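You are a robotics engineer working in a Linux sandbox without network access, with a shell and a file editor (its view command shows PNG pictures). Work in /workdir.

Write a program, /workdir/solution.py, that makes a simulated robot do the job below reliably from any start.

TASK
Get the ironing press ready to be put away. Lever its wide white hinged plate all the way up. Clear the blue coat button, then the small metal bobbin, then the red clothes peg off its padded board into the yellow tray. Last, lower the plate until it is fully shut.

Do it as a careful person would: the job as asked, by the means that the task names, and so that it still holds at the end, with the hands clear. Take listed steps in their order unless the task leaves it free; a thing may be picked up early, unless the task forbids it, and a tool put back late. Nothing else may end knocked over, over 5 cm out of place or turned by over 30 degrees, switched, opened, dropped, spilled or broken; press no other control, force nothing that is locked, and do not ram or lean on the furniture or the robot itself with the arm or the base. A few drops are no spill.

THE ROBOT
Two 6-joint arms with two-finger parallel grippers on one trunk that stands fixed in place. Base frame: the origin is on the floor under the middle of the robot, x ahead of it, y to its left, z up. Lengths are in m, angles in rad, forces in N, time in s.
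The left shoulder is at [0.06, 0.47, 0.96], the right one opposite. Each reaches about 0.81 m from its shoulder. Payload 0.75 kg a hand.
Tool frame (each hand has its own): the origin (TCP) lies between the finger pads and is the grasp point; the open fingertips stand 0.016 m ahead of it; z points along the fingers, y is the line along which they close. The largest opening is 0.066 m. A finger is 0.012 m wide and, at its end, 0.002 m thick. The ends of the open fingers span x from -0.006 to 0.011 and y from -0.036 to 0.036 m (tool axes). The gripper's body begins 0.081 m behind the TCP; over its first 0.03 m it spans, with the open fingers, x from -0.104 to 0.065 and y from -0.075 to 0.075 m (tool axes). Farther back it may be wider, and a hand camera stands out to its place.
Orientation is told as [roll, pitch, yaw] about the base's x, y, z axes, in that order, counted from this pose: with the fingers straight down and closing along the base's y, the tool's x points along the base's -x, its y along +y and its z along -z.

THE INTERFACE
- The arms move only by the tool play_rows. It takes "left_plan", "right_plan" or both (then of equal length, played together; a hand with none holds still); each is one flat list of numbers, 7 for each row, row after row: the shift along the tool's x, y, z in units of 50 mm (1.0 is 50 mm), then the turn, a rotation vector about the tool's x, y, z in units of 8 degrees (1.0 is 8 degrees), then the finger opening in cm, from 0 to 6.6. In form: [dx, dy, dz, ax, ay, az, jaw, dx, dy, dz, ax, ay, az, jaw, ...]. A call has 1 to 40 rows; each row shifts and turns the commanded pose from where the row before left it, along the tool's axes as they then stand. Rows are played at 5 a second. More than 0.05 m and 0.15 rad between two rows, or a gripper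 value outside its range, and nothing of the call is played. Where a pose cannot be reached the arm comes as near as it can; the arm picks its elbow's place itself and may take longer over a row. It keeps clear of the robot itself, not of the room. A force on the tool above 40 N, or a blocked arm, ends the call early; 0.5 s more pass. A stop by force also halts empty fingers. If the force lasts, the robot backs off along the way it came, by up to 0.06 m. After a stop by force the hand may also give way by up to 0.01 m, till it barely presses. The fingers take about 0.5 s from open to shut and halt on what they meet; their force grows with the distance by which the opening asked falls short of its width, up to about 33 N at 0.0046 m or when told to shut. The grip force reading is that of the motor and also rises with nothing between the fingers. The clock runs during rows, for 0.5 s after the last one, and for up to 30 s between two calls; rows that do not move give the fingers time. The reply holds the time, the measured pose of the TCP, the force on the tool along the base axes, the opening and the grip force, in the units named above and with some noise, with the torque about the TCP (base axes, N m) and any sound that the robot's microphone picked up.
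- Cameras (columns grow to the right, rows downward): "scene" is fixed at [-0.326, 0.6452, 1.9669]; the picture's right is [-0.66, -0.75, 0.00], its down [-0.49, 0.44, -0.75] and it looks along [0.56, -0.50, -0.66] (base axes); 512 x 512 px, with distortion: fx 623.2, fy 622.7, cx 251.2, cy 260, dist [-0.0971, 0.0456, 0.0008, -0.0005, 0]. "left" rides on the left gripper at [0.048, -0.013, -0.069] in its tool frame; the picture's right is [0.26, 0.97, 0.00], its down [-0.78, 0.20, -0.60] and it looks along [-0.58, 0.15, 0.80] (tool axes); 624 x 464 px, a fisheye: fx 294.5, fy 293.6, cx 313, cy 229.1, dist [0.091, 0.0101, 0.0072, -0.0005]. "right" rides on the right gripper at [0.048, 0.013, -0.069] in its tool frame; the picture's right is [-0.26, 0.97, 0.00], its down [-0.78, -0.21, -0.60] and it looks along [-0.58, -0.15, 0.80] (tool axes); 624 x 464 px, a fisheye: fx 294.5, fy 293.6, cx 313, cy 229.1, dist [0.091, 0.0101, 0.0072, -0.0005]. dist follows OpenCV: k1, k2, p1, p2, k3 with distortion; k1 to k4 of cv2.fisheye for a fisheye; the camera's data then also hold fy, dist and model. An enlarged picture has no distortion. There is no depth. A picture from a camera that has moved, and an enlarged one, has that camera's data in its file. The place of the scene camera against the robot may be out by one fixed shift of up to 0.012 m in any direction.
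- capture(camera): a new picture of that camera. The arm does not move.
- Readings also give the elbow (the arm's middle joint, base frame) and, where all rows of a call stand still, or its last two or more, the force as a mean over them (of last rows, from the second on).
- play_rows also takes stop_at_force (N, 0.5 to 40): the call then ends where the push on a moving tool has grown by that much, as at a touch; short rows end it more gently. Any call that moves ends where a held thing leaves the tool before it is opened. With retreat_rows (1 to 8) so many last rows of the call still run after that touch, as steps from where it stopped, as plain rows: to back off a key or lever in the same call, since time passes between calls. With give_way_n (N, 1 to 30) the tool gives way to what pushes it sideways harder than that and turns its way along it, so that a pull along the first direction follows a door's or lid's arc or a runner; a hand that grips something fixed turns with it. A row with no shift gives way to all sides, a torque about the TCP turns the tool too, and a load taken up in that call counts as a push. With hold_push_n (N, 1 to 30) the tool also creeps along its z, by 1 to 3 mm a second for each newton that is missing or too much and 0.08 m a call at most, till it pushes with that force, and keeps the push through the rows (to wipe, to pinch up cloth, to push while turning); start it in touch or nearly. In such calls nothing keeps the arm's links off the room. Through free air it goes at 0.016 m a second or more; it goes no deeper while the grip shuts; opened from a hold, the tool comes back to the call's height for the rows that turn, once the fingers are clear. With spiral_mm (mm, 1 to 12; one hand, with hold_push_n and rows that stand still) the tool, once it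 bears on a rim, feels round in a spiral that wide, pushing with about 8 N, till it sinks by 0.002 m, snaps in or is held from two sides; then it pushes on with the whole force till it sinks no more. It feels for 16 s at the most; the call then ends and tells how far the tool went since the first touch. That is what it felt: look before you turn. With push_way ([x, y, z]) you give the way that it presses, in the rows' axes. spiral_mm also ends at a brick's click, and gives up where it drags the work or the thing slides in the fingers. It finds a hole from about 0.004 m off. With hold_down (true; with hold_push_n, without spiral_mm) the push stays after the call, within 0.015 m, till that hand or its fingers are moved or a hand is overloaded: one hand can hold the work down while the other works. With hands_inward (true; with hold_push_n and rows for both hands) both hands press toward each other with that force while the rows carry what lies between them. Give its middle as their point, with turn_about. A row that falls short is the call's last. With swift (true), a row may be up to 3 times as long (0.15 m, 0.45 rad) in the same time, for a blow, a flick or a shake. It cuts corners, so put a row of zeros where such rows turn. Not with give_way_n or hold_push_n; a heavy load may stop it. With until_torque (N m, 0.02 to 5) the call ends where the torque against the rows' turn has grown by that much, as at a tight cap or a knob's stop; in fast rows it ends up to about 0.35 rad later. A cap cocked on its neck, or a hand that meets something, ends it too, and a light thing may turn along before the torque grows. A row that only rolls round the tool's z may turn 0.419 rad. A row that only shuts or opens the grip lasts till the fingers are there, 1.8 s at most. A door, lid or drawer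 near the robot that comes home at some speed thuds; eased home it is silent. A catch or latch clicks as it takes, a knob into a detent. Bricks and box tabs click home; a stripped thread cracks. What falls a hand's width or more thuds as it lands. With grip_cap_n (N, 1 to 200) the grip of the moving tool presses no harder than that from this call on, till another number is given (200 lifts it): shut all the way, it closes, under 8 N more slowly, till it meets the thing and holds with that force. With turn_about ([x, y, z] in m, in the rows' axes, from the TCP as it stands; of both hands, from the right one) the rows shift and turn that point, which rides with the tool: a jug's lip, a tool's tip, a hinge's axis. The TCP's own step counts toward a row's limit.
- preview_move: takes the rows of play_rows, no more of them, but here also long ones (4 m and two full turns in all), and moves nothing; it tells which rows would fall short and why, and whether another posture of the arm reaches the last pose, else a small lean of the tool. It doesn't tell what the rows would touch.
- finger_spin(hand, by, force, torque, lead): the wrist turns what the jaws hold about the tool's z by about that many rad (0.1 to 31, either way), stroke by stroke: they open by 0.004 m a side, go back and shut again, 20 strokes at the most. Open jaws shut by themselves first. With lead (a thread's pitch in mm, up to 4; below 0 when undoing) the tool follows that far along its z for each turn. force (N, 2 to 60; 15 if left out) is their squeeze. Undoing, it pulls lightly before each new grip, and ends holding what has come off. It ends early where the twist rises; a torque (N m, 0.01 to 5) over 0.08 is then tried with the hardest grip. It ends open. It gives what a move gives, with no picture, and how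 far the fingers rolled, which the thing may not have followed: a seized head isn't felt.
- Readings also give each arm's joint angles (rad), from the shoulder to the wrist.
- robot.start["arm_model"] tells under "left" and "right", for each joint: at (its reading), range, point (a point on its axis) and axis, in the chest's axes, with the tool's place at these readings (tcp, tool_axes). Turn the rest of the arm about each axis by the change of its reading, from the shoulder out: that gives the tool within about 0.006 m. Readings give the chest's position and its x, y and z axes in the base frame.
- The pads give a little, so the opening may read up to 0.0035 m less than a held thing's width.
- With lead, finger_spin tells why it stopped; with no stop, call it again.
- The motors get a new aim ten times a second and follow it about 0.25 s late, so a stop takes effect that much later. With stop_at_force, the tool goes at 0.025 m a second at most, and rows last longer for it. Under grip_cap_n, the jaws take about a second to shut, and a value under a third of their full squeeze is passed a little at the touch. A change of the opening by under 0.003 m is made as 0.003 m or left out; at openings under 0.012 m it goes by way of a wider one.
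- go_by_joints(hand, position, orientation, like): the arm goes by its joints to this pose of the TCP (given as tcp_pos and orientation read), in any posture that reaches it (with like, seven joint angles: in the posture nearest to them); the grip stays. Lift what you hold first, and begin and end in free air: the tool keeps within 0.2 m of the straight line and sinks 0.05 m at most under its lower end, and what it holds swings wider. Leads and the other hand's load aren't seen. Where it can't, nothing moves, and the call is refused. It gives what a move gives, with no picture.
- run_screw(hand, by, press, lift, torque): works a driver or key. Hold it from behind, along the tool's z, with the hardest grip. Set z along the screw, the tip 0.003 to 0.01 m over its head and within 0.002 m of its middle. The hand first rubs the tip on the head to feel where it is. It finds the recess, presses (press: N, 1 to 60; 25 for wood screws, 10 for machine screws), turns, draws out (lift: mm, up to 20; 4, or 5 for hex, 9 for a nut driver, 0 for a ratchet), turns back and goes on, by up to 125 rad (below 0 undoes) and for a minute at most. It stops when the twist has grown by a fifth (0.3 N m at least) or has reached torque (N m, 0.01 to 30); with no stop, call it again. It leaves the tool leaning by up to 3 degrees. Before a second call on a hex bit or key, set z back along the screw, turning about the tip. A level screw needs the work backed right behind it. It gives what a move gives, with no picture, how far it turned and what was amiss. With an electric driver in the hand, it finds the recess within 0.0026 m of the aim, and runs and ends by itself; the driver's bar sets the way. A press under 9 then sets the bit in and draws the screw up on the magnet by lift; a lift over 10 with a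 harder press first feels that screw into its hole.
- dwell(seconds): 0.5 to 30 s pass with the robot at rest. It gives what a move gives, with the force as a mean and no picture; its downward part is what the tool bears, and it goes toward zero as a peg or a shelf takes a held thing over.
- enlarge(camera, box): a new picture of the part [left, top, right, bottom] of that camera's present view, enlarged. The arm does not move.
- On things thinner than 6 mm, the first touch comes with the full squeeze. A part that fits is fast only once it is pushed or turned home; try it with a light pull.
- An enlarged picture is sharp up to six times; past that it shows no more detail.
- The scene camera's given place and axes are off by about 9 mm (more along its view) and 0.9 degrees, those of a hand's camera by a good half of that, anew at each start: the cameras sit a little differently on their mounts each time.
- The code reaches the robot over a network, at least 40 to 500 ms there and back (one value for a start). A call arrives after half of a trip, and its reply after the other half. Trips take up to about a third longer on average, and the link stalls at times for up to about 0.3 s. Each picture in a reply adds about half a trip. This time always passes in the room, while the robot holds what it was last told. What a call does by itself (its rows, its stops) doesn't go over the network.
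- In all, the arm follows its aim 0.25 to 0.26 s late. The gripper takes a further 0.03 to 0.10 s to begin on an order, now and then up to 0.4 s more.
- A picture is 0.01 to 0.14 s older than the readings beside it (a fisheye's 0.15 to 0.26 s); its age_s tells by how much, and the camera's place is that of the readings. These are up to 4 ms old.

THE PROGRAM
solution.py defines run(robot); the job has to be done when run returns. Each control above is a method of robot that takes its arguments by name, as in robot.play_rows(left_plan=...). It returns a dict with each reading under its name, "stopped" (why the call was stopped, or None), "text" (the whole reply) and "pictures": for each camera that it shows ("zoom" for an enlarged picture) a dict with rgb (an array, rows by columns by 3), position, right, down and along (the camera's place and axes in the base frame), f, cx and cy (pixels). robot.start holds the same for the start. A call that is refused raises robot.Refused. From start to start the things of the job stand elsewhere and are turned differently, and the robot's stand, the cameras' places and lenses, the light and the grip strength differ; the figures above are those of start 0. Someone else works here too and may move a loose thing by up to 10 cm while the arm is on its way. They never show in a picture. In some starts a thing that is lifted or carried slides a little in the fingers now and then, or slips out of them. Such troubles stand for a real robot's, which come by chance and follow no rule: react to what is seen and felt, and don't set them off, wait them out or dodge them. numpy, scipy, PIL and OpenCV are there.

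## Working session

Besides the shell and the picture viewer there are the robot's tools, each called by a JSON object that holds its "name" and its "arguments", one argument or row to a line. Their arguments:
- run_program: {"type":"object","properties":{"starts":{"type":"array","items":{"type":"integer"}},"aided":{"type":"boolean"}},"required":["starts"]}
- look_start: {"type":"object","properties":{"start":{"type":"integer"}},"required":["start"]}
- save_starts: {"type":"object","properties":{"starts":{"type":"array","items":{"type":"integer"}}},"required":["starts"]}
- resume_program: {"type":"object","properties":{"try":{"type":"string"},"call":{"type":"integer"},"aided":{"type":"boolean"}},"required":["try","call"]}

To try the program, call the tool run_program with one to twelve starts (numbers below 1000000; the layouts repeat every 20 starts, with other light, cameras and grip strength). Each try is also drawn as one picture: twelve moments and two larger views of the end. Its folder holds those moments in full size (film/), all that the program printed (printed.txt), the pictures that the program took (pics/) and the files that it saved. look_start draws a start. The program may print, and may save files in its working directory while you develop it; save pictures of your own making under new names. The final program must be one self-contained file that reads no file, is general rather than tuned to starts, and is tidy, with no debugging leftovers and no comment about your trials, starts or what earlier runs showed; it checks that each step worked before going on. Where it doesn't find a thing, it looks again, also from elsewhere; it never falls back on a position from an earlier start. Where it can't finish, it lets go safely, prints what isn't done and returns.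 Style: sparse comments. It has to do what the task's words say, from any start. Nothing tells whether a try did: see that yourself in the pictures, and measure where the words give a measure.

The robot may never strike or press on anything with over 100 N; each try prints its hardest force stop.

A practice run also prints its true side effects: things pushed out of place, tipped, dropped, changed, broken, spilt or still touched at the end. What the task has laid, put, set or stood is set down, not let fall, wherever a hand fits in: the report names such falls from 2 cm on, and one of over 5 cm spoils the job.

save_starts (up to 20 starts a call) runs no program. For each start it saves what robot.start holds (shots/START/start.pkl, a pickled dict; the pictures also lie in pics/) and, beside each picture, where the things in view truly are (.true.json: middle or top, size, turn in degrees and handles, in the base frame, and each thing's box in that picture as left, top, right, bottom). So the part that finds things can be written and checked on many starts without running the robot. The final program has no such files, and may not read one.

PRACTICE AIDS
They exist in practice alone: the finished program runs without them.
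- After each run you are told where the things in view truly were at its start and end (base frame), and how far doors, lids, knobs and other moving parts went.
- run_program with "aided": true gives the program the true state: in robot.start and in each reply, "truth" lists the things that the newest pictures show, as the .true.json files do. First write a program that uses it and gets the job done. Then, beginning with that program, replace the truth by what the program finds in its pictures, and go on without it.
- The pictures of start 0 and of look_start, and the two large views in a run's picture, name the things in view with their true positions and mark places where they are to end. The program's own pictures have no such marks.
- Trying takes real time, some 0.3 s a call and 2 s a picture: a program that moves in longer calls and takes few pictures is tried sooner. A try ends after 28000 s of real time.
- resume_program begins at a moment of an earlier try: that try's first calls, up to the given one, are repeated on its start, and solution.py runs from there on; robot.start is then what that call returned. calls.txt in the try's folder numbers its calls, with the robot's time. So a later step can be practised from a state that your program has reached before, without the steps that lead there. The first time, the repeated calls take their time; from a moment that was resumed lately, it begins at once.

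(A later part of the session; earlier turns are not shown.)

{"name": "run_program", "arguments": {
  "starts": [78,87,81],
  "aided": true
}}

```text
start 78: the program ran to its end; ended at 428 s after 235 calls; force stops 0; side effects: none; picture: runs/042_start78/film.png
truly, at the start (base frame, m): ironing press plate middle [0.54, -0.04, 0.998], turned to 25.0 degrees (shut 0.0, open 60.0); coat button middle [0.47, -0.02, 0.887], turned 90.0 degrees; battery tray middle [0.34, 0.16, 0.811], turned 90.0 degrees; empty bobbin middle [0.46, 0.06, 0.891], turned 90.0 degrees; clothes peg middle [0.445, 0.15, 0.89], turned 90.0 degrees; sewing machine stitch dial middle [0.498, 0.53, 1.0], turned to 0.0 degrees (shut 0.0, open 180.0); red thread spool middle [0.59, 0.53, 1.106], turned 90.0 degrees; sewing machine handwheel middle [0.57, 0.468, 1.02], turned to 0.0 degrees (shut 0.0, open 360.0); sewing machine run switch middle [0.497, 0.53, 0.905], turned to -0.0 degrees (shut 0.0, open 50.0); bobbin winder spindle middle [0.58, 0.65, 1.083], turned to 0.0 degrees (shut 0.0, open 360.0); sewing machine middle [0.545, 0.71, 0.97], turned -90.0 degrees
truly, at the end (base frame, m): ironing press plate middle [0.536, -0.04, 0.921], turned to -0.0 degrees (shut 0.0, open 60.0); coat button middle [0.375, 0.205, 0.806], turned 88.0 degrees; battery tray middle [0.348, 0.176, 0.811], turned 91.0 degrees; empty bobbin middle [0.378, 0.156, 0.81], turned 133.0 degrees; clothes peg middle [0.344, 0.181, 0.809], turned 119.0 degrees; ironing press heat dial middle [0.427, 0.09, 0.834], turned to 0.0 degrees (shut 0.0, open 180.0)
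truly, parts that move: ironing press plate turns from 0 (shut) to 60 (open) degrees: 25 at the start, -0 to 60 on the way, -0 at the end; sewing machine stitch dial turns from 0 (shut) to 180 (open) degrees: 0 at the start, 0 to 0 on the way, 0 at the end; sewing machine handwheel turns from 0 (shut) to 360 (open) degrees: 0 at the start, 0 to 0 on the way, 0 at the end; sewing machine run switch turns from 0 (shut) to 50 (open) degrees: -0 at the start, -0 to -0 on the way, -0 at the end; bobbin winder spindle turns from 0 (shut) to 360 (open) degrees: 0 at the start, 0 to 0 on the way, 0 at the end; ironing press heat dial turns from 0 (shut) to 180 (open) degrees: 0 at the start, 0 to 0 on the way, 0 at the end; ironing press heating shoe turns from -2 (shut) to 2 (open) degrees: 0.7 at the start, 0 to 1.3 on the way, 0 at the end; right sewing drawer slides from 0 (shut) to 320 (open) mm: 0 at the start, 0 to 0 on the way, 0 at the end

start 87: the program ran to its end; ended at 360 s after 220 calls; force stops 0; side effects: none; picture: runs/042_start87/film.png
truly, at the start (base frame, m): ironing press plate middle [0.54, 0.01, 0.998], turned to 25.0 degrees (shut 0.0, open 60.0); coat button middle [0.47, 0.03, 0.887], turned 90.0 degrees; battery tray middle [0.318, 0.179, 0.811], turned 91.0 degrees; empty bobbin middle [0.46, 0.11, 0.891], turned 90.0 degrees; clothes peg middle [0.445, 0.2, 0.89], turned 90.0 degrees; sewing machine stitch dial middle [0.498, 0.58, 1.0], turned to 0.0 degrees (shut 0.0, open 180.0); sewing machine handwheel middle [0.57, 0.518, 1.02], turned to 0.0 degrees (shut 0.0, open 360.0); red thread spool middle [0.59, 0.58, 1.106], turned 90.0 degrees; sewing machine run switch middle [0.497, 0.58, 0.905], turned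 to -0.0 degrees (shut 0.0, open 50.0); bobbin winder spindle middle [0.58, 0.7, 1.083], turned to 0.0 degrees (shut 0.0, open 360.0); sewing machine middle [0.545, 0.76, 0.97], turned -90.0 degrees
truly, at the end (base frame, m): ironing press plate middle [0.536, 0.01, 0.921], turned to -0.0 degrees (shut 0.0, open 60.0); coat button middle [0.34, 0.146, 0.806], turned 89.0 degrees; battery tray middle [0.325, 0.175, 0.811], turned 90.0 degrees; empty bobbin middle [0.339, 0.201, 0.81], turned 128.0 degrees; clothes peg middle [0.306, 0.175, 0.809], turned 90.0 degrees
truly, parts that move: ironing press plate turns from 0 (shut) to 60 (open) degrees: 25 at the start, -0 to 60 on the way, -0 at the end; sewing machine stitch dial turns from 0 (shut) to 180 (open) degrees: 0 at the start, 0 to 0 on the way, 0 at the end; sewing machine handwheel turns from 0 (shut) to 360 (open) degrees: 0 at the start, 0 to 0 on the way, 0 at the end; sewing machine run switch turns from 0 (shut) to 50 (open) degrees: -0 at the start, -0 to -0 on the way, -0 at the end; bobbin winder spindle turns from 0 (shut) to 360 (open) degrees: 0 at the start, 0 to 0 on the way, 0 at the end; ironing press heating shoe turns from -2 (shut) to 2 (open) degrees: 0.7 at the start, -0 to 1.2 on the way, -0 at the end; right sewing drawer slides from 0 (shut) to 320 (open) mm: 0 at the start, 0 to 0 on the way, 0 at the end; ironing press heat dial turns from 0 (shut) to 180 (open) degrees: 0 at the start, 0 to 0 on the way, 0 at the end

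start 81: the program ran to its end; ended at 310 s after 159 calls; force stops 3, the hardest at 40 N; side effects: none; picture: runs/042_start81/film.png
truly, at the start (base frame, m): ironing press plate middle [0.54, -0.04, 0.998], turned to 25.0 degrees (shut 0.0, open 60.0); coat button middle [0.47, -0.02, 0.887], turned 90.0 degrees; battery tray middle [0.326, 0.094, 0.811], turned -91.0 degrees; empty bobbin middle [0.46, 0.06, 0.891], turned 90.0 degrees; clothes peg middle [0.445, 0.15, 0.89], turned 90.0 degrees; sewing machine stitch dial middle [0.498, 0.53, 1.0], turned to 0.0 degrees (shut 0.0, open 180.0); red thread spool middle [0.59, 0.53, 1.106], turned 90.0 degrees; sewing machine handwheel middle [0.57, 0.468, 1.02], turned to 0.0 degrees (shut 0.0, open 360.0); sewing machine run switch middle [0.497, 0.53, 0.905], turned to -0.0 degrees (shut 0.0, open 50.0); bobbin winder spindle middle [0.58, 0.65, 1.083], turned to 0.0 degrees (shut 0.0, open 360.0); sewing machine winder switch middle [0.57, 0.71, 1.093], turned to -0.0 degrees (shut 0.0, open 50.0); sewing machine middle [0.545, 0.71, 0.97], turned -90.0 degrees
truly, at the end (base frame, m): ironing press plate middle [0.536, -0.04, 0.921], turned to -0.0 degrees (shut 0.0, open 60.0); coat button middle [0.346, 0.064, 0.806], turned 129.0 degrees; battery tray middle [0.328, 0.1, 0.811], turned -90.0 degrees; empty bobbin middle [0.349, 0.124, 0.81], turned 143.0 degrees; clothes peg middle [0.312, 0.104, 0.809], turned 93.0 degrees; sewing machine handwheel middle [0.57, 0.468, 1.02], turned to 0.0 degrees (shut 0.0, open 360.0)
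truly, parts that move: ironing press plate turns from 0 (shut) to 60 (open) degrees: 25 at the start, -0 to 60 on the way, -0 at the end; sewing machine stitch dial turns from 0 (shut) to 180 (open) degrees: 0 at the start, 0 to 0 on the way, 0 at the end; sewing machine handwheel turns from 0 (shut) to 360 (open) degrees: 0 at the start, 0 to 0 on the way, 0 at the end; sewing machine run switch turns from 0 (shut) to 50 (open) degrees: -0 at the start, -0 to -0 on the way, -0 at the end; bobbin winder spindle turns from 0 (shut) to 360 (open) degrees: 0 at the start, 0 to 0 on the way, 0 at the end; sewing machine winder switch turns from 0 (shut) to 50 (open) degrees: -0 at the start, -0 to -0 on the way, -0 at the end; ironing press heating shoe turns from -2 (shut) to 2 (open) degrees: 0.7 at the start, 0 to 1.2 on the way, 0 at the end; right sewing drawer slides from 0 (shut) to 320 (open) mm: 0 at the start, 0 to 0 on the way, 0 at the end
```

```bash
cd /workdir; cut -c1-170 runs/042_start78/log.txt | head -150
```

```text
   guess [657.2 -15.4 720. ] [633.4 -27.8 733. ] -0.01 [ 91.7  93.8   0.   98.3  18.8 100. ]
   guess [604. -28. 800.] [590.2 -29.6 801.3] -0.02 [ 93.3 100.    0.   98.3  17.6 100. ]
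   guess [552.9 -18.3 880. ] [530.6 -31.3 888.1] -0.06 [ 88.3 100.    0.   96.7  86.7 100. ]
   guess [540. -20. 900.] [530.5 -31.4 888.4] -0.06 [ 90.  100.    0.   98.3  86.7 100. ]
   guess [500. -28. 960.] [529.7 -30.8 889.8] -0.06 [ 85.  100.    0.   96.7  86.7 100. ]
press [530.5 -31.4 888.4] 1.1 24.8 [ 6.2 -5.7  2.4]
grip -0.20 held 24.4 true 24.5 F [ 7 12  0] w 0.0141 1.22 bz 0.887
   look: expected 24.8 seen 23.8 true 24.5 tipped -0.19 score 1.32
   shift [-0.1 64.3 -4.4]
goal 23.8 push 12.0 sw -0.19 held 23.9 true 24.5 F [ 3 23 -5] w 0.0141 1.23 bz 0.887
goal 26.9 push 11.9 sw -0.11 held 25.8 true 26.3 F [-2 16 -8] w 0.0141 1.24 bz 0.887
goal 28.8 push 13.6 sw -0.06 held 28.3 true 28.8 F [-1 21 -5] w 0.0143 1.25 bz 0.887
goal 31.3 push 14.3 sw 0.01 held 31.2 true 31.7 F [-1 22 -4] w 0.0143 1.26 bz 0.887
goal 34.2 push 14.4 sw 0.08 held 34.1 true 34.6 F [-4 16 -8] w 0.0143 1.26 bz 0.887
goal 37.1 push 14.6 sw 0.16 held 37.1 true 37.7 F [-5 16 -6] w 0.0143 1.26 bz 0.887
goal 40.1 push 14.5 sw 0.24 held 40.5 true 41.1 F [-2 22 -2] w 0.0141 1.27 bz 0.887
goal 43.5 push 13.9 sw 0.32 held 43.6 true 44.2 F [-2 21  0] w 0.0141 1.27 bz 0.887
goal 46.6 push 13.8 sw 0.41 held 46.4 true 47.1 F [-5 14 -6] w 0.0137 1.28 bz 0.887
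goal 49.4 push 14.1 sw 0.49 held 49.4 true 50.2 F [ 0 22  0] w 0.0134 1.30 bz 0.887
   look: expected 49.4 seen 49.9 true 50.3 tipped -0.01 score 1.19
goal 52.4 push 14.1 sw 0.57 held 52.4 true 53.3 F [-1 19  1] w 0.0132 1.31 bz 0.887
   look: expected 49.9 seen 53.0 true 53.3 tipped -0.02 score 1.28
goal 55.4 push 14.1 sw 0.67 held 55.2 true 56.1 F [ 0 18  0] w 0.013 1.33 bz 0.887
   look: expected 53.0 seen 55.7 true 56.1 tipped -0.00 score 1.34
goal 58.2 push 14.5 sw 0.77 held 57.9 true 58.9 F [-3 16  1] w 0.0128 1.35 bz 0.887
   look: expected 55.7 seen 58.5 true 58.9 tipped 0.02 score 1.32
goal 59.9 push 14.8 sw 0.84 held 59.2 true 60.0 F [-14   8  -1] w 0.0126 1.38 bz 0.887
   look: expected 58.5 seen 59.7 true 60.0 tipped 0.09 score 1.20
goal 60.0 push 15.8 sw 0.86 held 59.4 true 60.0 F [-21   1  -7] w 0.0122 1.39 bz 0.888
   look: expected 59.7 seen 59.8 true 60.0 tipped 0.27 score 1.28
relaxed held 59.2 true 60.0 F [-7 -2  0] w 0.012 1.39 bz 0.887
left held 55.4 true 60.0 F [12 12  5] w 0.05 1.61 bz 0.887
   look: expected 59.8 seen 59.7 true 60.0 tipped -0.01 score 1.51
   view (-0.26, 0.22, 0.16) (np.int64(43), np.float64(1.9025303266378646))
      tray [-190.8  199.9  -85. ] 90.0 deg score 0.80 seen 1.00
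      blue coat button [-58.1  17.6   0. ] 0.60 on the board yaw 0 true [-60.  20.   2.]
      metal bobbin [-66.8  96.3   0. ] 0.75 on the board yaw 0 true [-70. 100.   6.]
      red clothes peg [-82.8 188.4   0. ] 0.70 on the board yaw 90 true [-85. 190.   5.]
blue coat button left -50 24 0.4
   hover (np.int64(17), np.float64(1.962811522022642)) [0.84, 0.85, 0.8, 0.0, 1.06, 0.06]
      blue coat button [-52.   -2.5   0. ] 0.50 on the board yaw 0 true [-54.  17.   2.]
      NOT ABOVE [ 4.8 -2.  17. ] [ 18.9  65.3  31.    8.7  15.3 -17.5]
   view (-0.26, 0.22, 0.16) (np.int64(30), np.float64(0.5938257085910346))
      tray [-190.8  199.9  -85. ] -88.7 deg score 0.85 seen 1.00
      blue coat button None None true [-95.  -3.   2.]
      metal bobbin [-68.3  96.9   0. ] 0.75 on the board yaw 0 true [-70. 100.   6.]
      red clothes peg [-82.8 188.4   0. ] 0.71 on the board yaw 90 true [-85. 190.   5.]
   view (-0.2, 0.1, 0.14) (np.int64(76), np.float64(1.797371268946723))
      tray [-187.2  202.8  -85. ] -86.8 deg score 0.43 seen 0.83
      blue coat button None None true [-95.  -3.   2.]
      metal bobbin [-67.2 101.6   0. ] 0.83 on the board yaw 0 true [-70. 100.   6.]
      red clothes peg [-83.5 191.7   0. ] 0.67 on the board yaw 90 true [-85. 190.   5.]
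   view (-0.22, 0.28, 0.14) (np.int64(41), np.float64(1.9180650275168554))
      tray [-187.3  198.   -85. ] -90.0 deg score 0.86 seen 0.98
      blue coat button [-94.3  -0.4   0. ] 0.76 on the board yaw 0 true [-95.  -3.   2.]
      metal bobbin [-69.8 101.1   0. ] 0.84 on the board yaw 0 true [-70. 100.   6.]
      red clothes peg [-84.8 189.9   0. ] 0.62 on the board yaw 90 true [-85. 190.   5.]
blue coat button left -53 24 0.4
   hover (np.int64(26), np.float64(1.3260860347610208)) [0.92, 0.85, 0.76, -0.01, 1.12, 0.09]
      blue coat button [-95.4  -7.9   0. ] 0.94 on the board yaw 0 true [-95.  -3.   2.]
      touch 0.008 [ 1.3 -0.6 10.5] tip 10.4 [-3.   7.4 24.1]
   view (-0.26, 0.22, 0.16) (np.int64(38), np.float64(1.8565672271180007))
      tray [-187.2  202.8  -85. ] 90.0 deg score 0.78 seen 1.00
      blue coat button None None true [-95.  -3.   2.]
      metal bobbin [-69.5 102.6   0. ] 0.82 on the board yaw 0 true [-70. 100.   6.]
      red clothes peg [-85.9 193.2   0. ] 0.65 on the board yaw -88 true [-85. 190.   5.]
   view (-0.2, 0.1, 0.14) (np.int64(72), np.float64(0.8556072951000978))
      tray [-166.7  203.4  -85. ] -87.6 deg score 0.43 seen 1.00
      blue coat button None None true [-95.  -3.   2.]
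      metal bobbin [-69.  103.4   0. ] 0.86 on the board yaw 0 true [-70. 100.   6.]
      red clothes peg [-84.2 192.2   0. ] 0.58 on the board yaw 90 true [-85. 190.   5.]
   view (-0.22, 0.28, 0.14) (np.int64(42), np.float64(1.7517252698516075))
      tray [-187.3  198.   -85. ] -90.0 deg score 0.88 seen 0.99
      blue coat button [-95.3   0.1   0. ] 0.91 on the board yaw 0 true [-95.  -3.   2.]
      metal bobbin [-70.2 102.1   0. ] 0.85 on the board yaw 0 true [-70. 100.   6.]
      red clothes peg [-84.7 190.4   0. ] 0.61 on the board yaw 90 true [-85. 190.   5.]
blue coat button left -23 28 0.9
   hover (np.int64(25), np.float64(0.9333518757758033)) [1.01, 0.86, 0.78, -0.31, 1.13, 0.76]
      blue coat button [-94.2   1.6   0. ] 0.93 on the board yaw 0 true [-95.  -3.   2.]
      touch 0.008 [ 1.1 -0.4  8.6] tip 8.5 [ 1.5 -3.7 21.7]
      blue coat button [-103.2    4.8    0. ] 0.82 on the board yaw 0 true [-95.  -3.   2.]
      blue coat button [-103.2    4.8    0. ] 0.82 on the board yaw 0 true [-95.  -3.   2.]
   landed: along -12.9 across -2.4 miss [3.8 0.1 0. ]
      touch 0.008 [-0.1  1.9  0.1] tip -0.2 [ 1.6 -7.7 22.4]
      blue coat button [-104.6    6.3    0. ] 0.83 on the board yaw 0 true [-95.  -2.   2.]
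      blue coat button [-104.6    6.3    0. ] 0.83 on the board yaw 0 true [-95.  -2.   2.]
   landed: along 0.5 across -0.4 miss [-1.9  2.   0. ]
   width 0.0206
   set down in the tray [-167.8  222.7  -81. ] [ 25. -19.] -3 24 1.0 0.0204
      tray there? [12.5 21.3  0. ] 0.46
   set down in the tray [-163.9  193.8  -81. ] [-25. -11.] -14 24 1.8 0.0204
      tray there? [-21.2 -18.7   0. ] 0.43
   set down in the tray [-177.5  175.3  -81. ] [-25. -19.] -18 24 0.9 0.0204
      tray there? [23.8 -3.7  0. ] 0.43
   set down in the tray [-172.8  171.5  -81. ] [-25.  -0.] -16 24 2.2 0.0204
      tray there? [-22.5  13.8   0. ] 0.40
   set down in the tray [-176.1  185.3  -81. ] [-25. -19.] -17 24 0.9 0.0204
      tray there? [ 18.8 -12.5   0. ] 0.44
   set down in the tray [-165.6  172.6  -81. ] [-25. -11.] -2 24 1.6 0.0204
      tray there? [-20.    2.5   0. ] 0.36
   set down on the board [-60.  -0.   0.] [-198.  -139.9] -50 32 0.1 0.0204
      touch 0.008 [-1.3  0.   0.3] tip 0.3 [-8.9  8.5  8.1]
   down True 0.0204 [0.88, 0.84, 0.88, 0.01, 0.89, 0.09]
   view (-0.26, 0.22, 0.16) (np.int64(45), np.float64(0.799373782195455))
      tray [-185.4  204.5  -85. ] 90.0 deg score 0.73 seen 1.00
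      blue coat button [-51.3   9.    0. ] 0.93 on the board yaw 0 true [-48.  -2.   2.]
      metal bobbin [-71.1 107.9   0. ] 0.84 on the board yaw 0 true [-70. 100.   6.]
      red clothes peg [-86.4 193.    0. ] 0.58 on the board yaw 90 true [-85. 190.   5.]
blue coat button left -20 32 1.0
   hover (np.int64(6), np.float64(0.6056657792624944)) [0.95, 0.89, 0.69, -0.32, 1.11, 0.77]
      blue coat button [-51.4   3.5   0. ] 0.89 on the board yaw 0 true [-48.  -2.   2.]
      touch 0.008 [-0.2 -0.3  0.8] tip 0.7 [-8.3 12.2  6.4]
      blue coat button [-56.9   4.1   0. ] 0.83 on the board yaw 0 true [-48.  -2.   2.]
      blue coat button [-56.9   4.1   0. ] 0.83 on the board yaw 0 true [-48.  -2.   2.]
   landed: along -5.4 across -1.2 miss [-0.  -0.2  0. ]
      touch 0.008 [-0.8  0.9  0.1] tip 0.1 [ 1.1 -2.1 12. ]
      blue coat button [-57.9   4.6   0. ] 0.82 on the board yaw 0 true [-48.  -2.   2.]
      blue coat button [-57.9   4.6   0. ] 0.82 on the board yaw 0 true [-48.  -2.   2.]
   landed: along 0.0 across -0.6 miss [-0.8  1.   0. ]
   width 0.0204
   set down in the tray [-165.9  229.1  -81. ] [ 25. -19.] 13 32 1.1 0.0204
      tray there? [-7.5  0.   0. ] 0.41
      touch 0.008 [-0.9  2.5 -0.4] tip -0.4 [-3.4  7.8 14. ]
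   down True 0.0204 [0.97, 0.38, 2.04, -0.85, 0.69, 1.94]
   yellow 1.00 of 33
   view (-0.26, 0.22, 0.16) (np.int64(44), np.float64(0.28372225122103784))
      tray [-185.3  208.5  -85. ] -88.0 deg score 0.68 seen 1.00
      blue coat button [-157.7  239.5  -81. ] 0.78 in the tray yaw 0 true [-161.  236.  -79.]
      metal bobbin [-70.1 107.9   0. ] 0.79 on the board yaw 0 true [-70. 100.   6.]
      red clothes peg [-86.7 193.    0. ] 0.59 on the board yaw 90 true [-85. 190.   5.]
   view (-0.26, 0.22, 0.16) (np.int64(46), np.float64(0.3784662641747345))
      tray [-185.3  208.5  -85. ] -88.3 deg score 0.66 seen 1.00
      blue coat button [-157.7  239.5  -81. ] 0.77 in the tray yaw 0 true [-161.  236.  -79.]
      metal bobbin [-70.6 107.9   0. ] 0.75 on the board yaw 0 true [-70. 100.   6.]
      red clothes peg [-86.2 193.2   0. ] 0.58 on the board yaw 90 true [-85. 190.   5.]
metal bobbin left -45 12 0.0
   hover (np.int64(32), np.float64(2.9417009271491743)) [0.78, 0.68, 1.0, 0.01, 1.26, 0.09]
      metal bobbin [-74.3  99.5   0. ] 0.93 on the board yaw 0 true [-70. 100.   6.]
      touch 0.008 [ 1.4 -0.5  6.6] tip 6.6 [  9.2 -11.   20.9]
      metal bobbin [-81.2 103.6   0. ] 0.65 on the board yaw 0 true [-70. 100.   6.]
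      metal bobbin [-81.2 103.6   0. ] 0.65 on the board yaw 0 true [-70. 100.   6.]
   landed: along -8.8 across -1.9 miss [ 0.6 -0.8  0. ]
      touch 0.008 [-0.2  0.7  1. ] tip 0.9 [ 3.7 -4.7 14.9]
      metal bobbin [-83.7 104.7   0. ] 0.63 on the board yaw 0 true [-70. 100.   6.]
      metal bobbin [-83.7 104.7   0. ] 0.63 on the board yaw 0 true [-70. 100.   6.]
   landed: along -1.4 across -1.4 miss [-0.6  1.   0. ]
   width 0.0202
   set down in the tray [-166.1  183.7  -81. ] [-25. -19.] -2 16 0.8 0.0202
      tray there? [-15.  -5.   0.] 0.36
   set down in the tray [-181.2  179.   -81. ] [-25. -19.] -4 8 0.8 0.0202
```

```bash
cd /workdir; cat src/b_view.py src/c_press.py
```

```text
class View:
    """A hand camera's picture together with the tool pose it was taken from."""

    def __init__(self, picture, pose, opening, mount, error):
        self.picture, self.pose, self.opening = picture, pose, opening
        self.mount, self.error = mount.copy(), error.copy()
        self.rgb = picture["rgb"].astype(np.float32)
        self.focal = np.array([picture["f"], picture.get("fy", picture["f"])])
        self.centre = np.array([picture["cx"], picture["cy"]])
        self.dist = picture["dist"] if picture.get("model") == "fisheye" else None
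        u, _, vt = np.linalg.svd(np.array([picture[k] for k in ("right", "down", "along")]).T)
        self.seat = pose[1].T @ (np.array(picture["position"]) - pose[0]), pose[1].T @ u @ vt

    def camera_in_tool(self, mount=None):
        mount = self.mount if mount is None else mount
        return self.seat[0] + mount[:3], rot(mount[3:]) @ self.seat[1]

    def camera(self, error=None):
        p, axes = true_pose(self.pose, self.error if error is None else error)
        place, turn = self.camera_in_tool()
        return p + axes @ place, axes @ turn

    def project(self, points, camera=None):
        place, axes = camera or self.camera()
        q = (np.asarray(points) - place) @ axes
        if self.dist is None:
            return q[..., :2] / np.maximum(q[..., 2:], 1e-6) * self.focal + self.centre
        radius = np.linalg.norm(q[..., :2], axis=-1, keepdims=True) + 1e-12
        angle = np.minimum(np.arctan2(radius, q[..., 2:]), 1.5)
        return q[..., :2] / radius * self.bend(angle) * self.focal + self.centre

    def bend(self, angle):
        return angle * np.polyval([*self.dist[::-1], 1.0], angle ** 2)

    def free(self):
        """Mask of the pixels that show neither the fingers nor the lens's dark corners."""
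        height, width = self.rgb.shape[:2]
        mask = np.ones((height, width), np.float32)
        if self.dist is not None:
            v, u = np.mgrid[:height, :width]
            mask[np.hypot(u - self.centre[0], v - self.centre[1]) > 1.2 * self.focal[0]] = 0
        for side in (-1, 1):
            hull = FINGER_HULL * [1, side, 1] + [0, side * self.opening / 2, 0]
            wires = np.concatenate([line(a, hull, 8).reshape(-1, 3) for a in hull[:, None] + 0 * hull])
            pixels = np.clip(self.project(wires, self.camera_in_tool()), -3000, 3000)
            cv2.fillConvexPoly(mask, cv2.convexHull(pixels.astype(np.int32)), 0)
        return cv2.erode(mask, np.ones((5, 5), np.uint8), borderValue=0)


FINGER_HULL = np.array([
    [TIP_NEAR, 0, TIP_Z], [TIP_FAR, 0, TIP_Z], [TIP_NEAR, 0.0015, TIP_Z],
    [-0.027, 0.006, -0.048], [0.0135, 0.029, -0.032], [0.022, 0.004, -0.048],
    [0.0, 0.05, -0.048], [-0.015, 0.02, -0.068], [0.02, 0.03, -0.068]])


def sample(image, pixels):
    pixels = np.asarray(pixels, np.float32)
    flat = pixels.reshape(-1, pixels.shape[-2], 2)
    values = cv2.remap(image, flat[..., 0], flat[..., 1], cv2.INTER_LINEAR)
    return values.reshape(pixels.shape[:-1] + image.shape[2:])


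def blueness(rgb):
    return np.log((rgb[..., 2] + 8) / (rgb[..., 0] + 8))


def grey(rgb):
    return rgb.mean(-1)


def find_edges(view, points, normals, reach, accept, camera=None, free=None, side=3.0):
    """Search across an expected outline; return the edge pixels, their normals and which count."""
    pixels = view.project(points, camera)
    across = unit(view.project(points + 1e-4 * normals, camera) - pixels)
    along = across[:, ::-1] * [1, -1]
    steps = np.arange(-reach - side, reach + side + 0.1, 0.5)
    track = pixels[:, None] + steps[:, None] * across[:, None]
    colours = np.mean([sample(view.rgb, track + k * along[:, None]) for k in (-2, -1, 0, 1, 2)], 0)
    colours = cv2.GaussianBlur(colours, (7, 1), 1.0)
    n = int(2 * side)
    inside, outside = colours[:, :-2 * n], colours[:, 2 * n:]
    slope = (colours[:, n + 1:1 - n] - colours[:, n - 1:-1 - n]) * unit(outside - inside)
    score = np.maximum(slope.sum(-1), 0) * accept(inside, outside)
    visible = sample(np.ones(view.rgb.shape[:2], np.float32) if free is None else free, track) > 0.99
    score *= visible[:, :-2 * n] & visible[:, 2 * n:]
    rows = np.arange(len(points))
    best = np.clip((score * (1 - 0.3 * (steps[n:-n] / reach) ** 2)).argmax(1), 1, score.shape[1] - 2)
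    before, peak, after = (score[rows, best + k] for k in (-1, 0, 1))
    good = (peak > 3) & (before > 0) & (after > 0) & (peak >= np.maximum(before, after))
    shift = 0.25 * (before - after) / np.minimum(before - 2 * peak + after, -1e-6)
    offset = steps[n:-n][best] + np.clip(shift, -0.25, 0.25)
    return pixels + offset[:, None] * across, across, good


def misfit(view, points, edges, camera):
    pixels, across, good = edges
    return ((view.project(points, camera) - pixels) * across).sum(1)[good]


def solve(residuals, guess, prior, spread, scale):
    """Least squares on softened pixel residuals with a Gaussian prior: the solution and its covariance."""
    def total(x):
        r = residuals(x) / scale
        return np.r_[np.sign(r) * np.sqrt(np.log1p(r * r)) * 0.6, (x - prior) / spread]
    fit = least_squares(total, guess, x_scale=spread, max_nfev=25)
    return fit.x, np.linalg.inv(fit.jac.T @ fit.jac)


def finger_outline(opening):
    points, normals = [], []
    for side in (-1, 1):
        flip, shift = np.array([1, side, 1]), Y * side * opening / 2
        near, far = np.array([TIP_NEAR, 0, TIP_Z]), np.array([TIP_FAR, 0, TIP_Z])
        inner, outer = np.array([-0.382, 0.098, -1]), np.array([0.124, 0.584, -1])
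        for a, b in ((near - 0.002 * X, far + 0.002 * X),
                     (far + 0.002 * inner, far + 0.02 * inner),
                     (near + 0.0015 * Y + 0.002 * outer, near + 0.0015 * Y + 0.018 * outer)):
            points.append(line(a, b, 10) * flip + shift)
            normals.append(np.tile(unit((b - a) * flip), (10, 1)))
    return np.concatenate(points), np.concatenate(normals)


def fit_mount(views):
    """Where the camera truly sits on its gripper, from the outlines of the fingertips."""
    def against_light(inside, outside):
        return (grey(inside) < 110) & (grey(outside) > 1.25 * grey(inside) + 15)

    mount, outlines = np.zeros(6), []
    for view in views:
        points, directions = finger_outline(view.opening)
        normals = unit(np.cross(directions, points - view.seat[0]))
        cores = np.array([0.002, 0.004, 0.0]) + Y * view.opening / 2
        cores = cores * np.stack([np.ones(len(points)), np.sign(points[:, 1]), np.ones(len(points))], 1)
        outlines.append((points, normals * np.sign(((points - cores) * normals).sum(1))[:, None]))
    spread = np.r_[[0.004] * 3, [0.3 * DEG] * 3]
    for reach, scale in ((24, 6), (12, 2), (5, 0.8), (3, 0.5)):
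        edges = [find_edges(v, *o, reach * v.focal[0] / 300, against_light, v.camera_in_tool(mount))
                 for v, o in zip(views, outlines)]

        def residuals(m):
            return np.concatenate([misfit(v, o[0], e, v.camera_in_tool(m))
                                   for v, o, e in zip(views, outlines, edges)])
        mount = solve(residuals, mount, 0, spread, scale)[0]
    return mount


SIDE_POINTS = 60, 40, 40, 40  # front, left, right and back of the board


def guess_press(views, heights):
    """Coarse pose of the board at one of these heights: a bluish oblong with less blue before it and at both ends."""
    step, w = 0.008, BOARD_Y
    strips = [(0, 0.04, -w, w), (0, 0.1, -w, 0.04 - w), (0, 0.1, w - 0.04, w),
              (-0.05, -0.01, -w, w), (0, 0.1, -w - 0.04, -w), (0, 0.1, w, w + 0.04)]
    layers = [np.dstack([np.clip(blueness(v.rgb), -0.25, 0.3), np.ones(v.rgb.shape[:2])]) * v.free()[..., None]
              for v in views]
    grid = level_grid(np.arange(0.0, 1.0, step), np.arange(-0.9, 0.9, step))
    best = (0.3, None)
    for height in heights:
        for yaw in np.arange(-24, 25, 6) * DEG:
            points = Press(Z * height, yaw).to_base(grid)
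            score = 0
            for view, layer in zip(views, layers):
                sums = cv2.integral(sample(layer, view.project(points)))
                means = np.array([strip_mean(sums, np.round(np.array(strip) / step).astype(int)) for strip in strips])
                score = score + np.tanh(np.nan_to_num(means[:3] - means[3:]) / 0.15).mean(0) / len(views)
            i = np.unravel_index(score.argmax(), score.shape)
            if score[i] > best[0]:
                best = (score[i], Press(points[i] + rot(Z * yaw) @ X * BOARD_X, yaw, AJAR))
    return best[1]


def strip_mean(sums, strip):
    """Mean of the seen values in a box of these offsets around every cell of an integral image."""
    rows, columns = (np.clip(np.arange(n - 1) + ends[:, None], 0, n - 1)
                     for n, ends in zip(sums.shape, strip.reshape(2, 2)))
    band = sums[rows[1]] - sums[rows[0]]
    total, seen = np.moveaxis(band[:, columns[1]] - band[:, columns[0]], -1, 0)
    return np.where(seen > 0.25 * np.prod(strip[1::2] - strip[::2]), total / np.maximum(seen, 1), np.nan)


def hidden_by_plate(press, eye, points):
    """Which points the shoe and its hood hide, or nearly hide, from the eye."""
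    a, b = press.to_plate(eye, press.angle), press.to_plate(points, press.angle)
    along = np.where(abs(b - a) < 1e-9, 1e-9, b - a)
    low, high = (PLATE_LOW - 0.008 - a) / along, (PLATE_HIGH + 0.008 - a) / along
    enter, leave = np.minimum(low, high).max(-1), np.maximum(low, high).min(-1)
    return (enter < leave) & (enter < 1) & (leave > 0)


def board_outline(press, eye):
    """Points and normals of the rounded board's silhouette, in the press's frame."""
    seen_from = press.to_local(eye)
    x, y = BOARD_X - BOARD_ROUND, BOARD_Y - BOARD_ROUND
    points, normals = [], []
    sides = (([-x, -y, 0], [-x, y, 0], -X), ([-x, y, 0], [x, y, 0], Y),
             ([-x, -y, 0], [x, -y, 0], -Y), ([x, -y, 0], [x, y, 0], X))
    for (a, b, out), count in zip(sides, SIDE_POINTS):
        core = line(a, b, count + 4)[2:-2] - BOARD_ROUND * Z
        if (seen_from - core[0]) @ out > BOARD_ROUND:
            core[:, 2] = BOARD_ROUND - BOARD_THICK
        normal = unit(np.cross(np.subtract(b, a), core - seen_from))
        normal *= np.sign(normal @ out)[:, None]
        points.append(core + BOARD_ROUND * normal)
        normals.append(normal)
    return np.concatenate(points), np.concatenate(normals)


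def leaves_board(inside, outside):
    return (blueness(inside) - blueness(outside) > 0.06) & (grey(outside) > 0.5 * grey(inside))


def board_edges(view, press, reach, free):
    eye = view.camera()[0]
    points, normals = board_outline(press, eye)
    placed = press.to_base(points)
    pixels, across, good = find_edges(view, placed, normals @ press.axes.T, reach, leaves_board, free=free)
    return points, (pixels, across, good & ~hidden_by_plate(press, eye, placed))


def fit_press(views, press):
    """Fit the board's pose together with each view's tool error."""
    masks = [view.free() for view in views]
    prior = np.concatenate([press.origin, [press.yaw]] + [view.error for view in views])
    spread = np.concatenate([[0.05, 0.05, 0.05, 0.2]] + [TOOL_ERROR] * len(views))
    x = prior
    for reach, scale in ((30, 8), (16, 3), (8, 1), (4, 0.6)):
        found = [board_edges(view, press, reach, mask) for view, mask in zip(views, masks)]

        def residuals(x):
            trial = Press(x[:3], x[3])
            return np.concatenate([misfit(view, trial.to_base(points), edges, view.camera(error))
                                   for view, (points, edges), error in zip(views, found, x[4:].reshape(-1, 6))])
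        x = solve(residuals, x, prior, spread, scale)[0]
        press = Press(x[:3], x[3], press.angle)
        for view, error in zip(views, x[4:].reshape(-1, 6)):
            view.error = error
    return press


def agreement(view, press):
    """The shares of the board's front and two ends where a view shows an edge with cloth inside it."""
    free = view.free()
    points, (pixels, across, good) = board_edges(view, press, 5, free)
    expected = view.project(press.to_base(points))
    in_sight = (sample(free, expected) > 0.99) & ~hidden_by_plate(press, view.camera()[0], press.to_base(points))
    inside = sample(blueness(cv2.blur(view.rgb, (3, 3))), view.project(press.to_base(points * [0.9, 0.94, 0])))
    on_cloth = inside > np.median(inside[:SIDE_POINTS[0]]) - 0.15
    agrees = good & on_cloth & (abs(((expected - pixels) * across).sum(1)) < 1.5)
    agreement.d = np.median(inside[60:100][in_sight[60:100]]) - np.median(inside[:60])  #dbg
    sides = np.split(np.arange(len(points)), np.cumsum(SIDE_POINTS))[:3]
    return [np.sum((agrees & in_sight)[side]) / max(in_sight[side].sum(), 8) for side in sides]


def search_press(views):
    """Fit from guesses at several heights. One view must confirm both ends, as the near ones fit any height."""
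    best = (0.55, None, views)
    for low in np.arange(0.72, 1.0, 0.06):
        guess, trials = guess_press(views, low + np.array([0, 0.02, 0.04])), [copy(view) for view in views]
        if guess is None:
            continue
        press = fit_press(trials, guess)
        shares = np.array([agreement(view, press) for view in trials])
        print('   guess', guess.origin * 1000, press.origin * 1000, '%.2f' % agreement.d, shares.ravel() * 100)  #dbg
        if (shares > 0.55).all(1).any() and shares.mean() > best[0]:
            best = shares.mean(), press, trials
    for view, trial in zip(views, best[2]):
        view.error = trial.error
    return best[1]


def fit_error(view, press, prior, modes):
    """How much of each mode of tool error the board's outline shows, with the covariance; None if it doesn't fit."""
    free, amounts = view.free(), np.linalg.solve(modes, view.error - prior)
    first = np.clip(800 * np.linalg.norm(modes[3:]), 10, 30)
    for reach, scale in ((first, first / 4), (8, 2), (4, 0.7)):
        points, edges = board_edges(view, press, reach, free)

        def residuals(trial):
            return misfit(view, press.to_base(points), edges, view.camera(prior + modes @ trial))
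        amounts, covariance = solve(residuals, amounts, 0, np.ones(6), scale)
        view.error = prior + modes @ amounts
    fit_error.n = np.sum(abs(residuals(amounts)) < 1), np.linalg.norm(amounts)  #dbg
    if np.sum(abs(residuals(amounts)) < 1) < 20 or np.linalg.norm(amounts) > 5:
        view.error = prior
        return None
    return amounts, covariance


def tipping(view, press):
    """By how much the board's front edge shows the press to be tipped back over its rear foot."""
    points, (pixels, across, good) = board_edges(view, press, 10, view.free())
    front = pixels, across, good & (np.arange(len(points)) < SIDE_POINTS[0])
    foot = HINGE * X + TABLE_Z * Z
    level, tipped = (misfit(view, press.to_base((points - foot) @ rot(Y * turn).T + foot), front, None)
                     for turn in (0, DEG))
    return DEG * np.median(level / (level - tipped)) if len(level) > 10 else 0.0


def board_cover(view, press):
    """A function that tells how much of the board looks covered though a given plate would leave it bare."""
    grid = np.meshgrid(np.linspace(-0.12, 0.12, 13), np.linspace(-0.25, 0.25, 9), [0])
    points = press.to_base(np.stack(grid, -1).reshape(-1, 3))
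    pixels, eye = view.project(points), view.camera()[0]
    blue = sample(blueness(cv2.blur(view.rgb, (5, 5))), pixels)
    covered = (blue < np.percentile(blue, 80) - 0.15) & (sample(view.free(), pixels) > 0.99)
    return lambda trial: np.mean(covered & ~hidden_by_plate(trial, eye, points))


def plate_angle(views, press, low, high):
    """The plate's angle between two bounds, or None: its front shows a metal strip, a dark gap and the white hood."""
    angles = np.arange(low, high, 0.1 * DEG)
    heights = np.array([-0.077, -0.067, -0.059, -0.048, -0.040, -0.035, -0.030, -0.025])
    front = np.stack(np.broadcast_arrays(PLATE_LOW[0] + 0.003 * (heights[:, None] > -0.05),
                                         np.linspace(-0.27, 0.27, 40), heights[:, None]), -1)
    total, weight = 0, 1e-6
    for view in views:
        wrongly_bare = board_cover(view, press)
        pixels = view.project([press.from_plate(front, angle) for angle in angles])
        seen = (sample(view.free(), pixels) > 0.99).all(1)
        lights = sample(cv2.GaussianBlur(np.log(grey(view.rgb) + 20), (0, 0), 0.6), pixels)
        below, strip, gap, hood = lights[:, :2].max(1), lights[:, 2], lights[:, 3], lights[:, 4:].min(1)
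        eye = np.array([press.to_plate(view.camera()[0], angle) for angle in angles]) - PLATE_LOW
        from_below = np.clip(4 * eye[:, 2:] / eye[:, :1] - 0.5, 0, 1)
        fits_below = np.tanh(2 * (strip - below)) + np.tanh(2 * (hood - below))
        fits_above = np.tanh(hood - gap) + np.tanh(2 * (hood - below)) / 2 + np.tanh(2 * (strip - gap)) / 4
        fits = from_below * fits_below + (1 - from_below) * fits_above
        wrong = np.array([wrongly_bare(Press(press.origin, press.yaw, angle)) for angle in angles])
        fits -= 4 * (wrong - wrong.min())[:, None]
        total, weight = total + (seen * fits).sum(1), weight + np.maximum(seen.sum(1), 8)
    score = total / weight
    plate_angle.score = score  #dbg
    best = score.argmax()
    return angles[best] + SHOE_DROOP * from_below[best, 0] if score[best] > 0.4 else None
```

```bash
cd /workdir; cut -c1-150 runs/042_start87/log.txt | grep -v "^goal\|look:\|guess" | grep -v "metal bobbin \[\|clothes peg \[" | head -90
```

```text
press [548.7  -5.6 881.1] -1.5 25.2 [-8.4 -0.   7.6]
grip -0.06 held 24.7 true 24.5 F [ 6 14  0] w 0.0143 1.10 bz 0.887
   shift [ 2.2 66.2 -0.5]
relaxed held 60.1 true 60.0 F [-7 -6 -5] w 0.0122 1.21 bz 0.887
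left held 55.6 true 60.0 F [11 15  7] w 0.0503 1.46 bz 0.887
   view (-0.26, 0.22, 0.16) (np.int64(53), np.float64(1.1257765121819154))
      tray [-210.3  171.1  -85. ] 90.0 deg score 0.92 seen 1.00
      blue coat button [-59.3  21.7   0. ] 0.93 on the board yaw 0 true [-60.  20.   2.]
blue coat button left -46 20 0.3
   hover (np.int64(28), np.float64(0.8888126040029667)) [0.88, 0.65, 1.09, -0.09, 1.02, 0.06]
      blue coat button None None true [-11. -28.   2.]
   view (-0.26, 0.22, 0.16) (np.int64(49), np.float64(0.6648283214220826))
      tray [-212.1  170.5  -85. ] 89.0 deg score 0.93 seen 1.00
      blue coat button [ -9.4 -28.8   0. ] 0.94 on the board yaw 0 true [-11. -28.   2.]
blue coat button left -46 44 1.1
   hover (np.int64(17), np.float64(0.30672898756869604)) [0.88, 0.66, 1.22, -0.19, 0.45, 0.15]
      blue coat button [ -8.  -28.2   0. ] 0.90 on the board yaw 0 true [-11. -28.   2.]
      touch 0.008 [2.  0.2 1.7] tip 1.5 [-1.   0.1  7.9]
      blue coat button [-11.  -26.3   0. ] 0.88 on the board yaw 0 true [-11. -28.   2.]
      blue coat button [-11.  -26.3   0. ] 0.88 on the board yaw 0 true [-11. -28.   2.]
   landed: along -4.8 across -2.3 miss [2.  0.1 0. ]
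      touch 0.008 [1.1 0.9 0.7] tip 0.5 [-5.   5.4  5.9]
      blue coat button [-10.5 -26.8   0. ] 0.88 on the board yaw 0 true [-11. -28.   2.]
      blue coat button [-10.5 -26.8   0. ] 0.88 on the board yaw 0 true [-11. -28.   2.]
   landed: along 1.1 across -0.7 miss [0.3 0.8 0. ]
   width 0.0204
   set down in the tray [-192.8  136.7  -81. ] [-34. -19.] -47 16 1.1 0.0204
      tray there? [1.3 1.3 0. ] 0.41
      touch 0.008 [ 0.8  1.3 -1.3] tip -1.3 [ 1.1 -4.2 14.5]
   down True 0.0204 [0.92, 0.33, 2.02, -0.14, 0.46, 0.17]
   yellow 1.00 of 27
   view (-0.26, 0.22, 0.16) (np.int64(49), np.float64(0.3437661787366175))
      tray [-208.6  170.6  -85. ] -90.0 deg score 0.85 seen 1.00
      blue coat button [-193.8  139.   -81. ] 0.74 in the tray yaw 0 true [-193.  139.  -79.]
   view (-0.26, 0.22, 0.16) (np.int64(50), np.float64(0.3485079468723892))
      tray [-208.6  170.6  -85. ] 90.0 deg score 0.88 seen 1.00
      blue coat button [-193.8  139.   -81. ] 0.75 in the tray yaw 0 true [-193.  139.  -79.]
metal bobbin left -41 12 0.1
   hover (np.int64(24), np.float64(0.743580561474085)) [0.8, 0.48, 1.34, -0.09, 1.07, 0.06]
      touch 0.008 [ 1.3 -2.1 -0.2] tip -0.3 [ 9.1 -8.8 15. ]
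   landed: along -0.7 across 1.6 miss [ 1.5 -2.2  0. ]
   width 0.0201
   set down in the tray [-190.2  196.1  -81. ] [ 25. -19.] -1 8 0.8 0.0201
      tray there? [1.3 1.3 0. ] 0.43
      touch 0.008 [-0.7 -1.3  0.2] tip 0.2 [-1.5  1.5 16. ]
   down True 0.0201 [0.87, 0.32, 2.03, -0.24, 0.67, 0.96]
   yellow 1.00 of 27
   view (-0.26, 0.22, 0.16) (np.int64(58), np.float64(0.4047006230365709))
      tray [-207.2  164.1  -85. ] -90.0 deg score 0.80 seen 1.00
      blue coat button [-192.9  134.5  -81. ] 0.75 in the tray yaw 0 true [-192.  135.  -79.]
   view (-0.26, 0.22, 0.16) (np.int64(52), np.float64(0.23427034771134003))
      tray [-208.4  165.4  -85. ] 89.0 deg score 0.83 seen 1.00
      blue coat button [-193.1  134.7  -81. ] 0.76 in the tray yaw 0 true [-192.  135.  -79.]
red clothes peg left 267 12 0.7
   hover (np.int64(21), np.float64(1.263984771223203)) [0.59, 0.31, 1.61, 0.15, 1.06, -1.14]
      touch 0.008 [ 1.2 -1.2  1.3] tip 1.2 [ 2.7 -1.9 16.2]
   landed: along -1.5 across -1.8 miss [ 1.2 -1.1  0. ]
   width 0.0133
   set down in the tray [-227.4  165.2  -81. ] [-0. 19.] -92 16 2.2 0.0133
      tray there? [ 2.5 38.8  0. ] 0.27
   set down in the tray [-226.  204.  -81.] [-0. 19.] -88 8 2.3 0.0133
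      tray there? [ -2.5 -38.7   0. ] 0.28
   set down in the tray [-227.4  165.2  -81. ] [-0. 19.] -92 16 2.2 0.0133
      tray there? [ 2.5 37.5  0. ] 0.27
   set down in the tray [-225.9  202.7  -81. ] [-0. 19.] -88 8 2.3 0.0133
      tray there? [ -3.7 -37.5   0. ] 0.28
   set down in the tray [-228.7  165.2  -81. ] [-0. 19.] -92 16 2.2 0.0133
      tray there? [ 1.3 36.3  0. ] 0.28
   set down in the tray [-228.4  201.4  -81. ] [-0. 19.] -88 16 2.2 0.0133
      tray there? [  0.  -36.2   0. ] 0.28
   set down on the board [-100.   80.    0.] [ -86.4 -107.7] -47 8 0.4 0.0133
      touch 0.008 [-0.  -1.3 -1.1] tip -1.1 [-4.8  5.2  9. ]
   down True 0.0133 [0.84, 0.58, 1.26, -0.07, 1.12, 0.01]
   view (-0.26, 0.22, 0.16) (np.int64(46), np.float64(0.8225627370821297))
      tray [-206.7  165.4  -85. ] 90.0 deg score 0.82 seen 1.00
      blue coat button [-192.4  135.3  -81. ] 0.76 in the tray yaw 0 true [-192.  135.  -79.]
red clothes peg left -48 12 0.0
   hover (np.int64(21), np.float64(0.737418881834006)) [0.84, 0.5, 1.31, -0.07, 1.08, -0.03]
      touch 0.008 [-0.1 -0.2 -0.8] tip -0.8 [ 4.4 -4.  15.3]
   landed: along -0.6 across 0.6 miss [-0.1 -0.3  0. ]
   width 0.0133
   set down in the tray [-225.7  164.9  -81. ] [-0. 19.] -92 8 2.3 0.0133
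      tray there? [-1.2 41.3  0. ] 0.28
   set down in the tray [-228.   206.1  -81. ] [-0. 19.] -88 16 2.2 0.0133
      tray there? [  1.3 -42.5   0. ] 0.27
   set down in the tray [-225.7  163.7  -81. ] [-0. 19.] -92 8 2.3 0.0133
      tray there? [-1.2 40.   0. ] 0.29
   set down in the tray [-228.   203.6  -81. ] [-0. 19.] -88 16 2.2 0.0133
      tray there? [  1.3 -40.    0. ] 0.27
   set down in the tray [-225.7  163.7  -81. ] [-0. 19.] -92 8 2.3 0.0133
```

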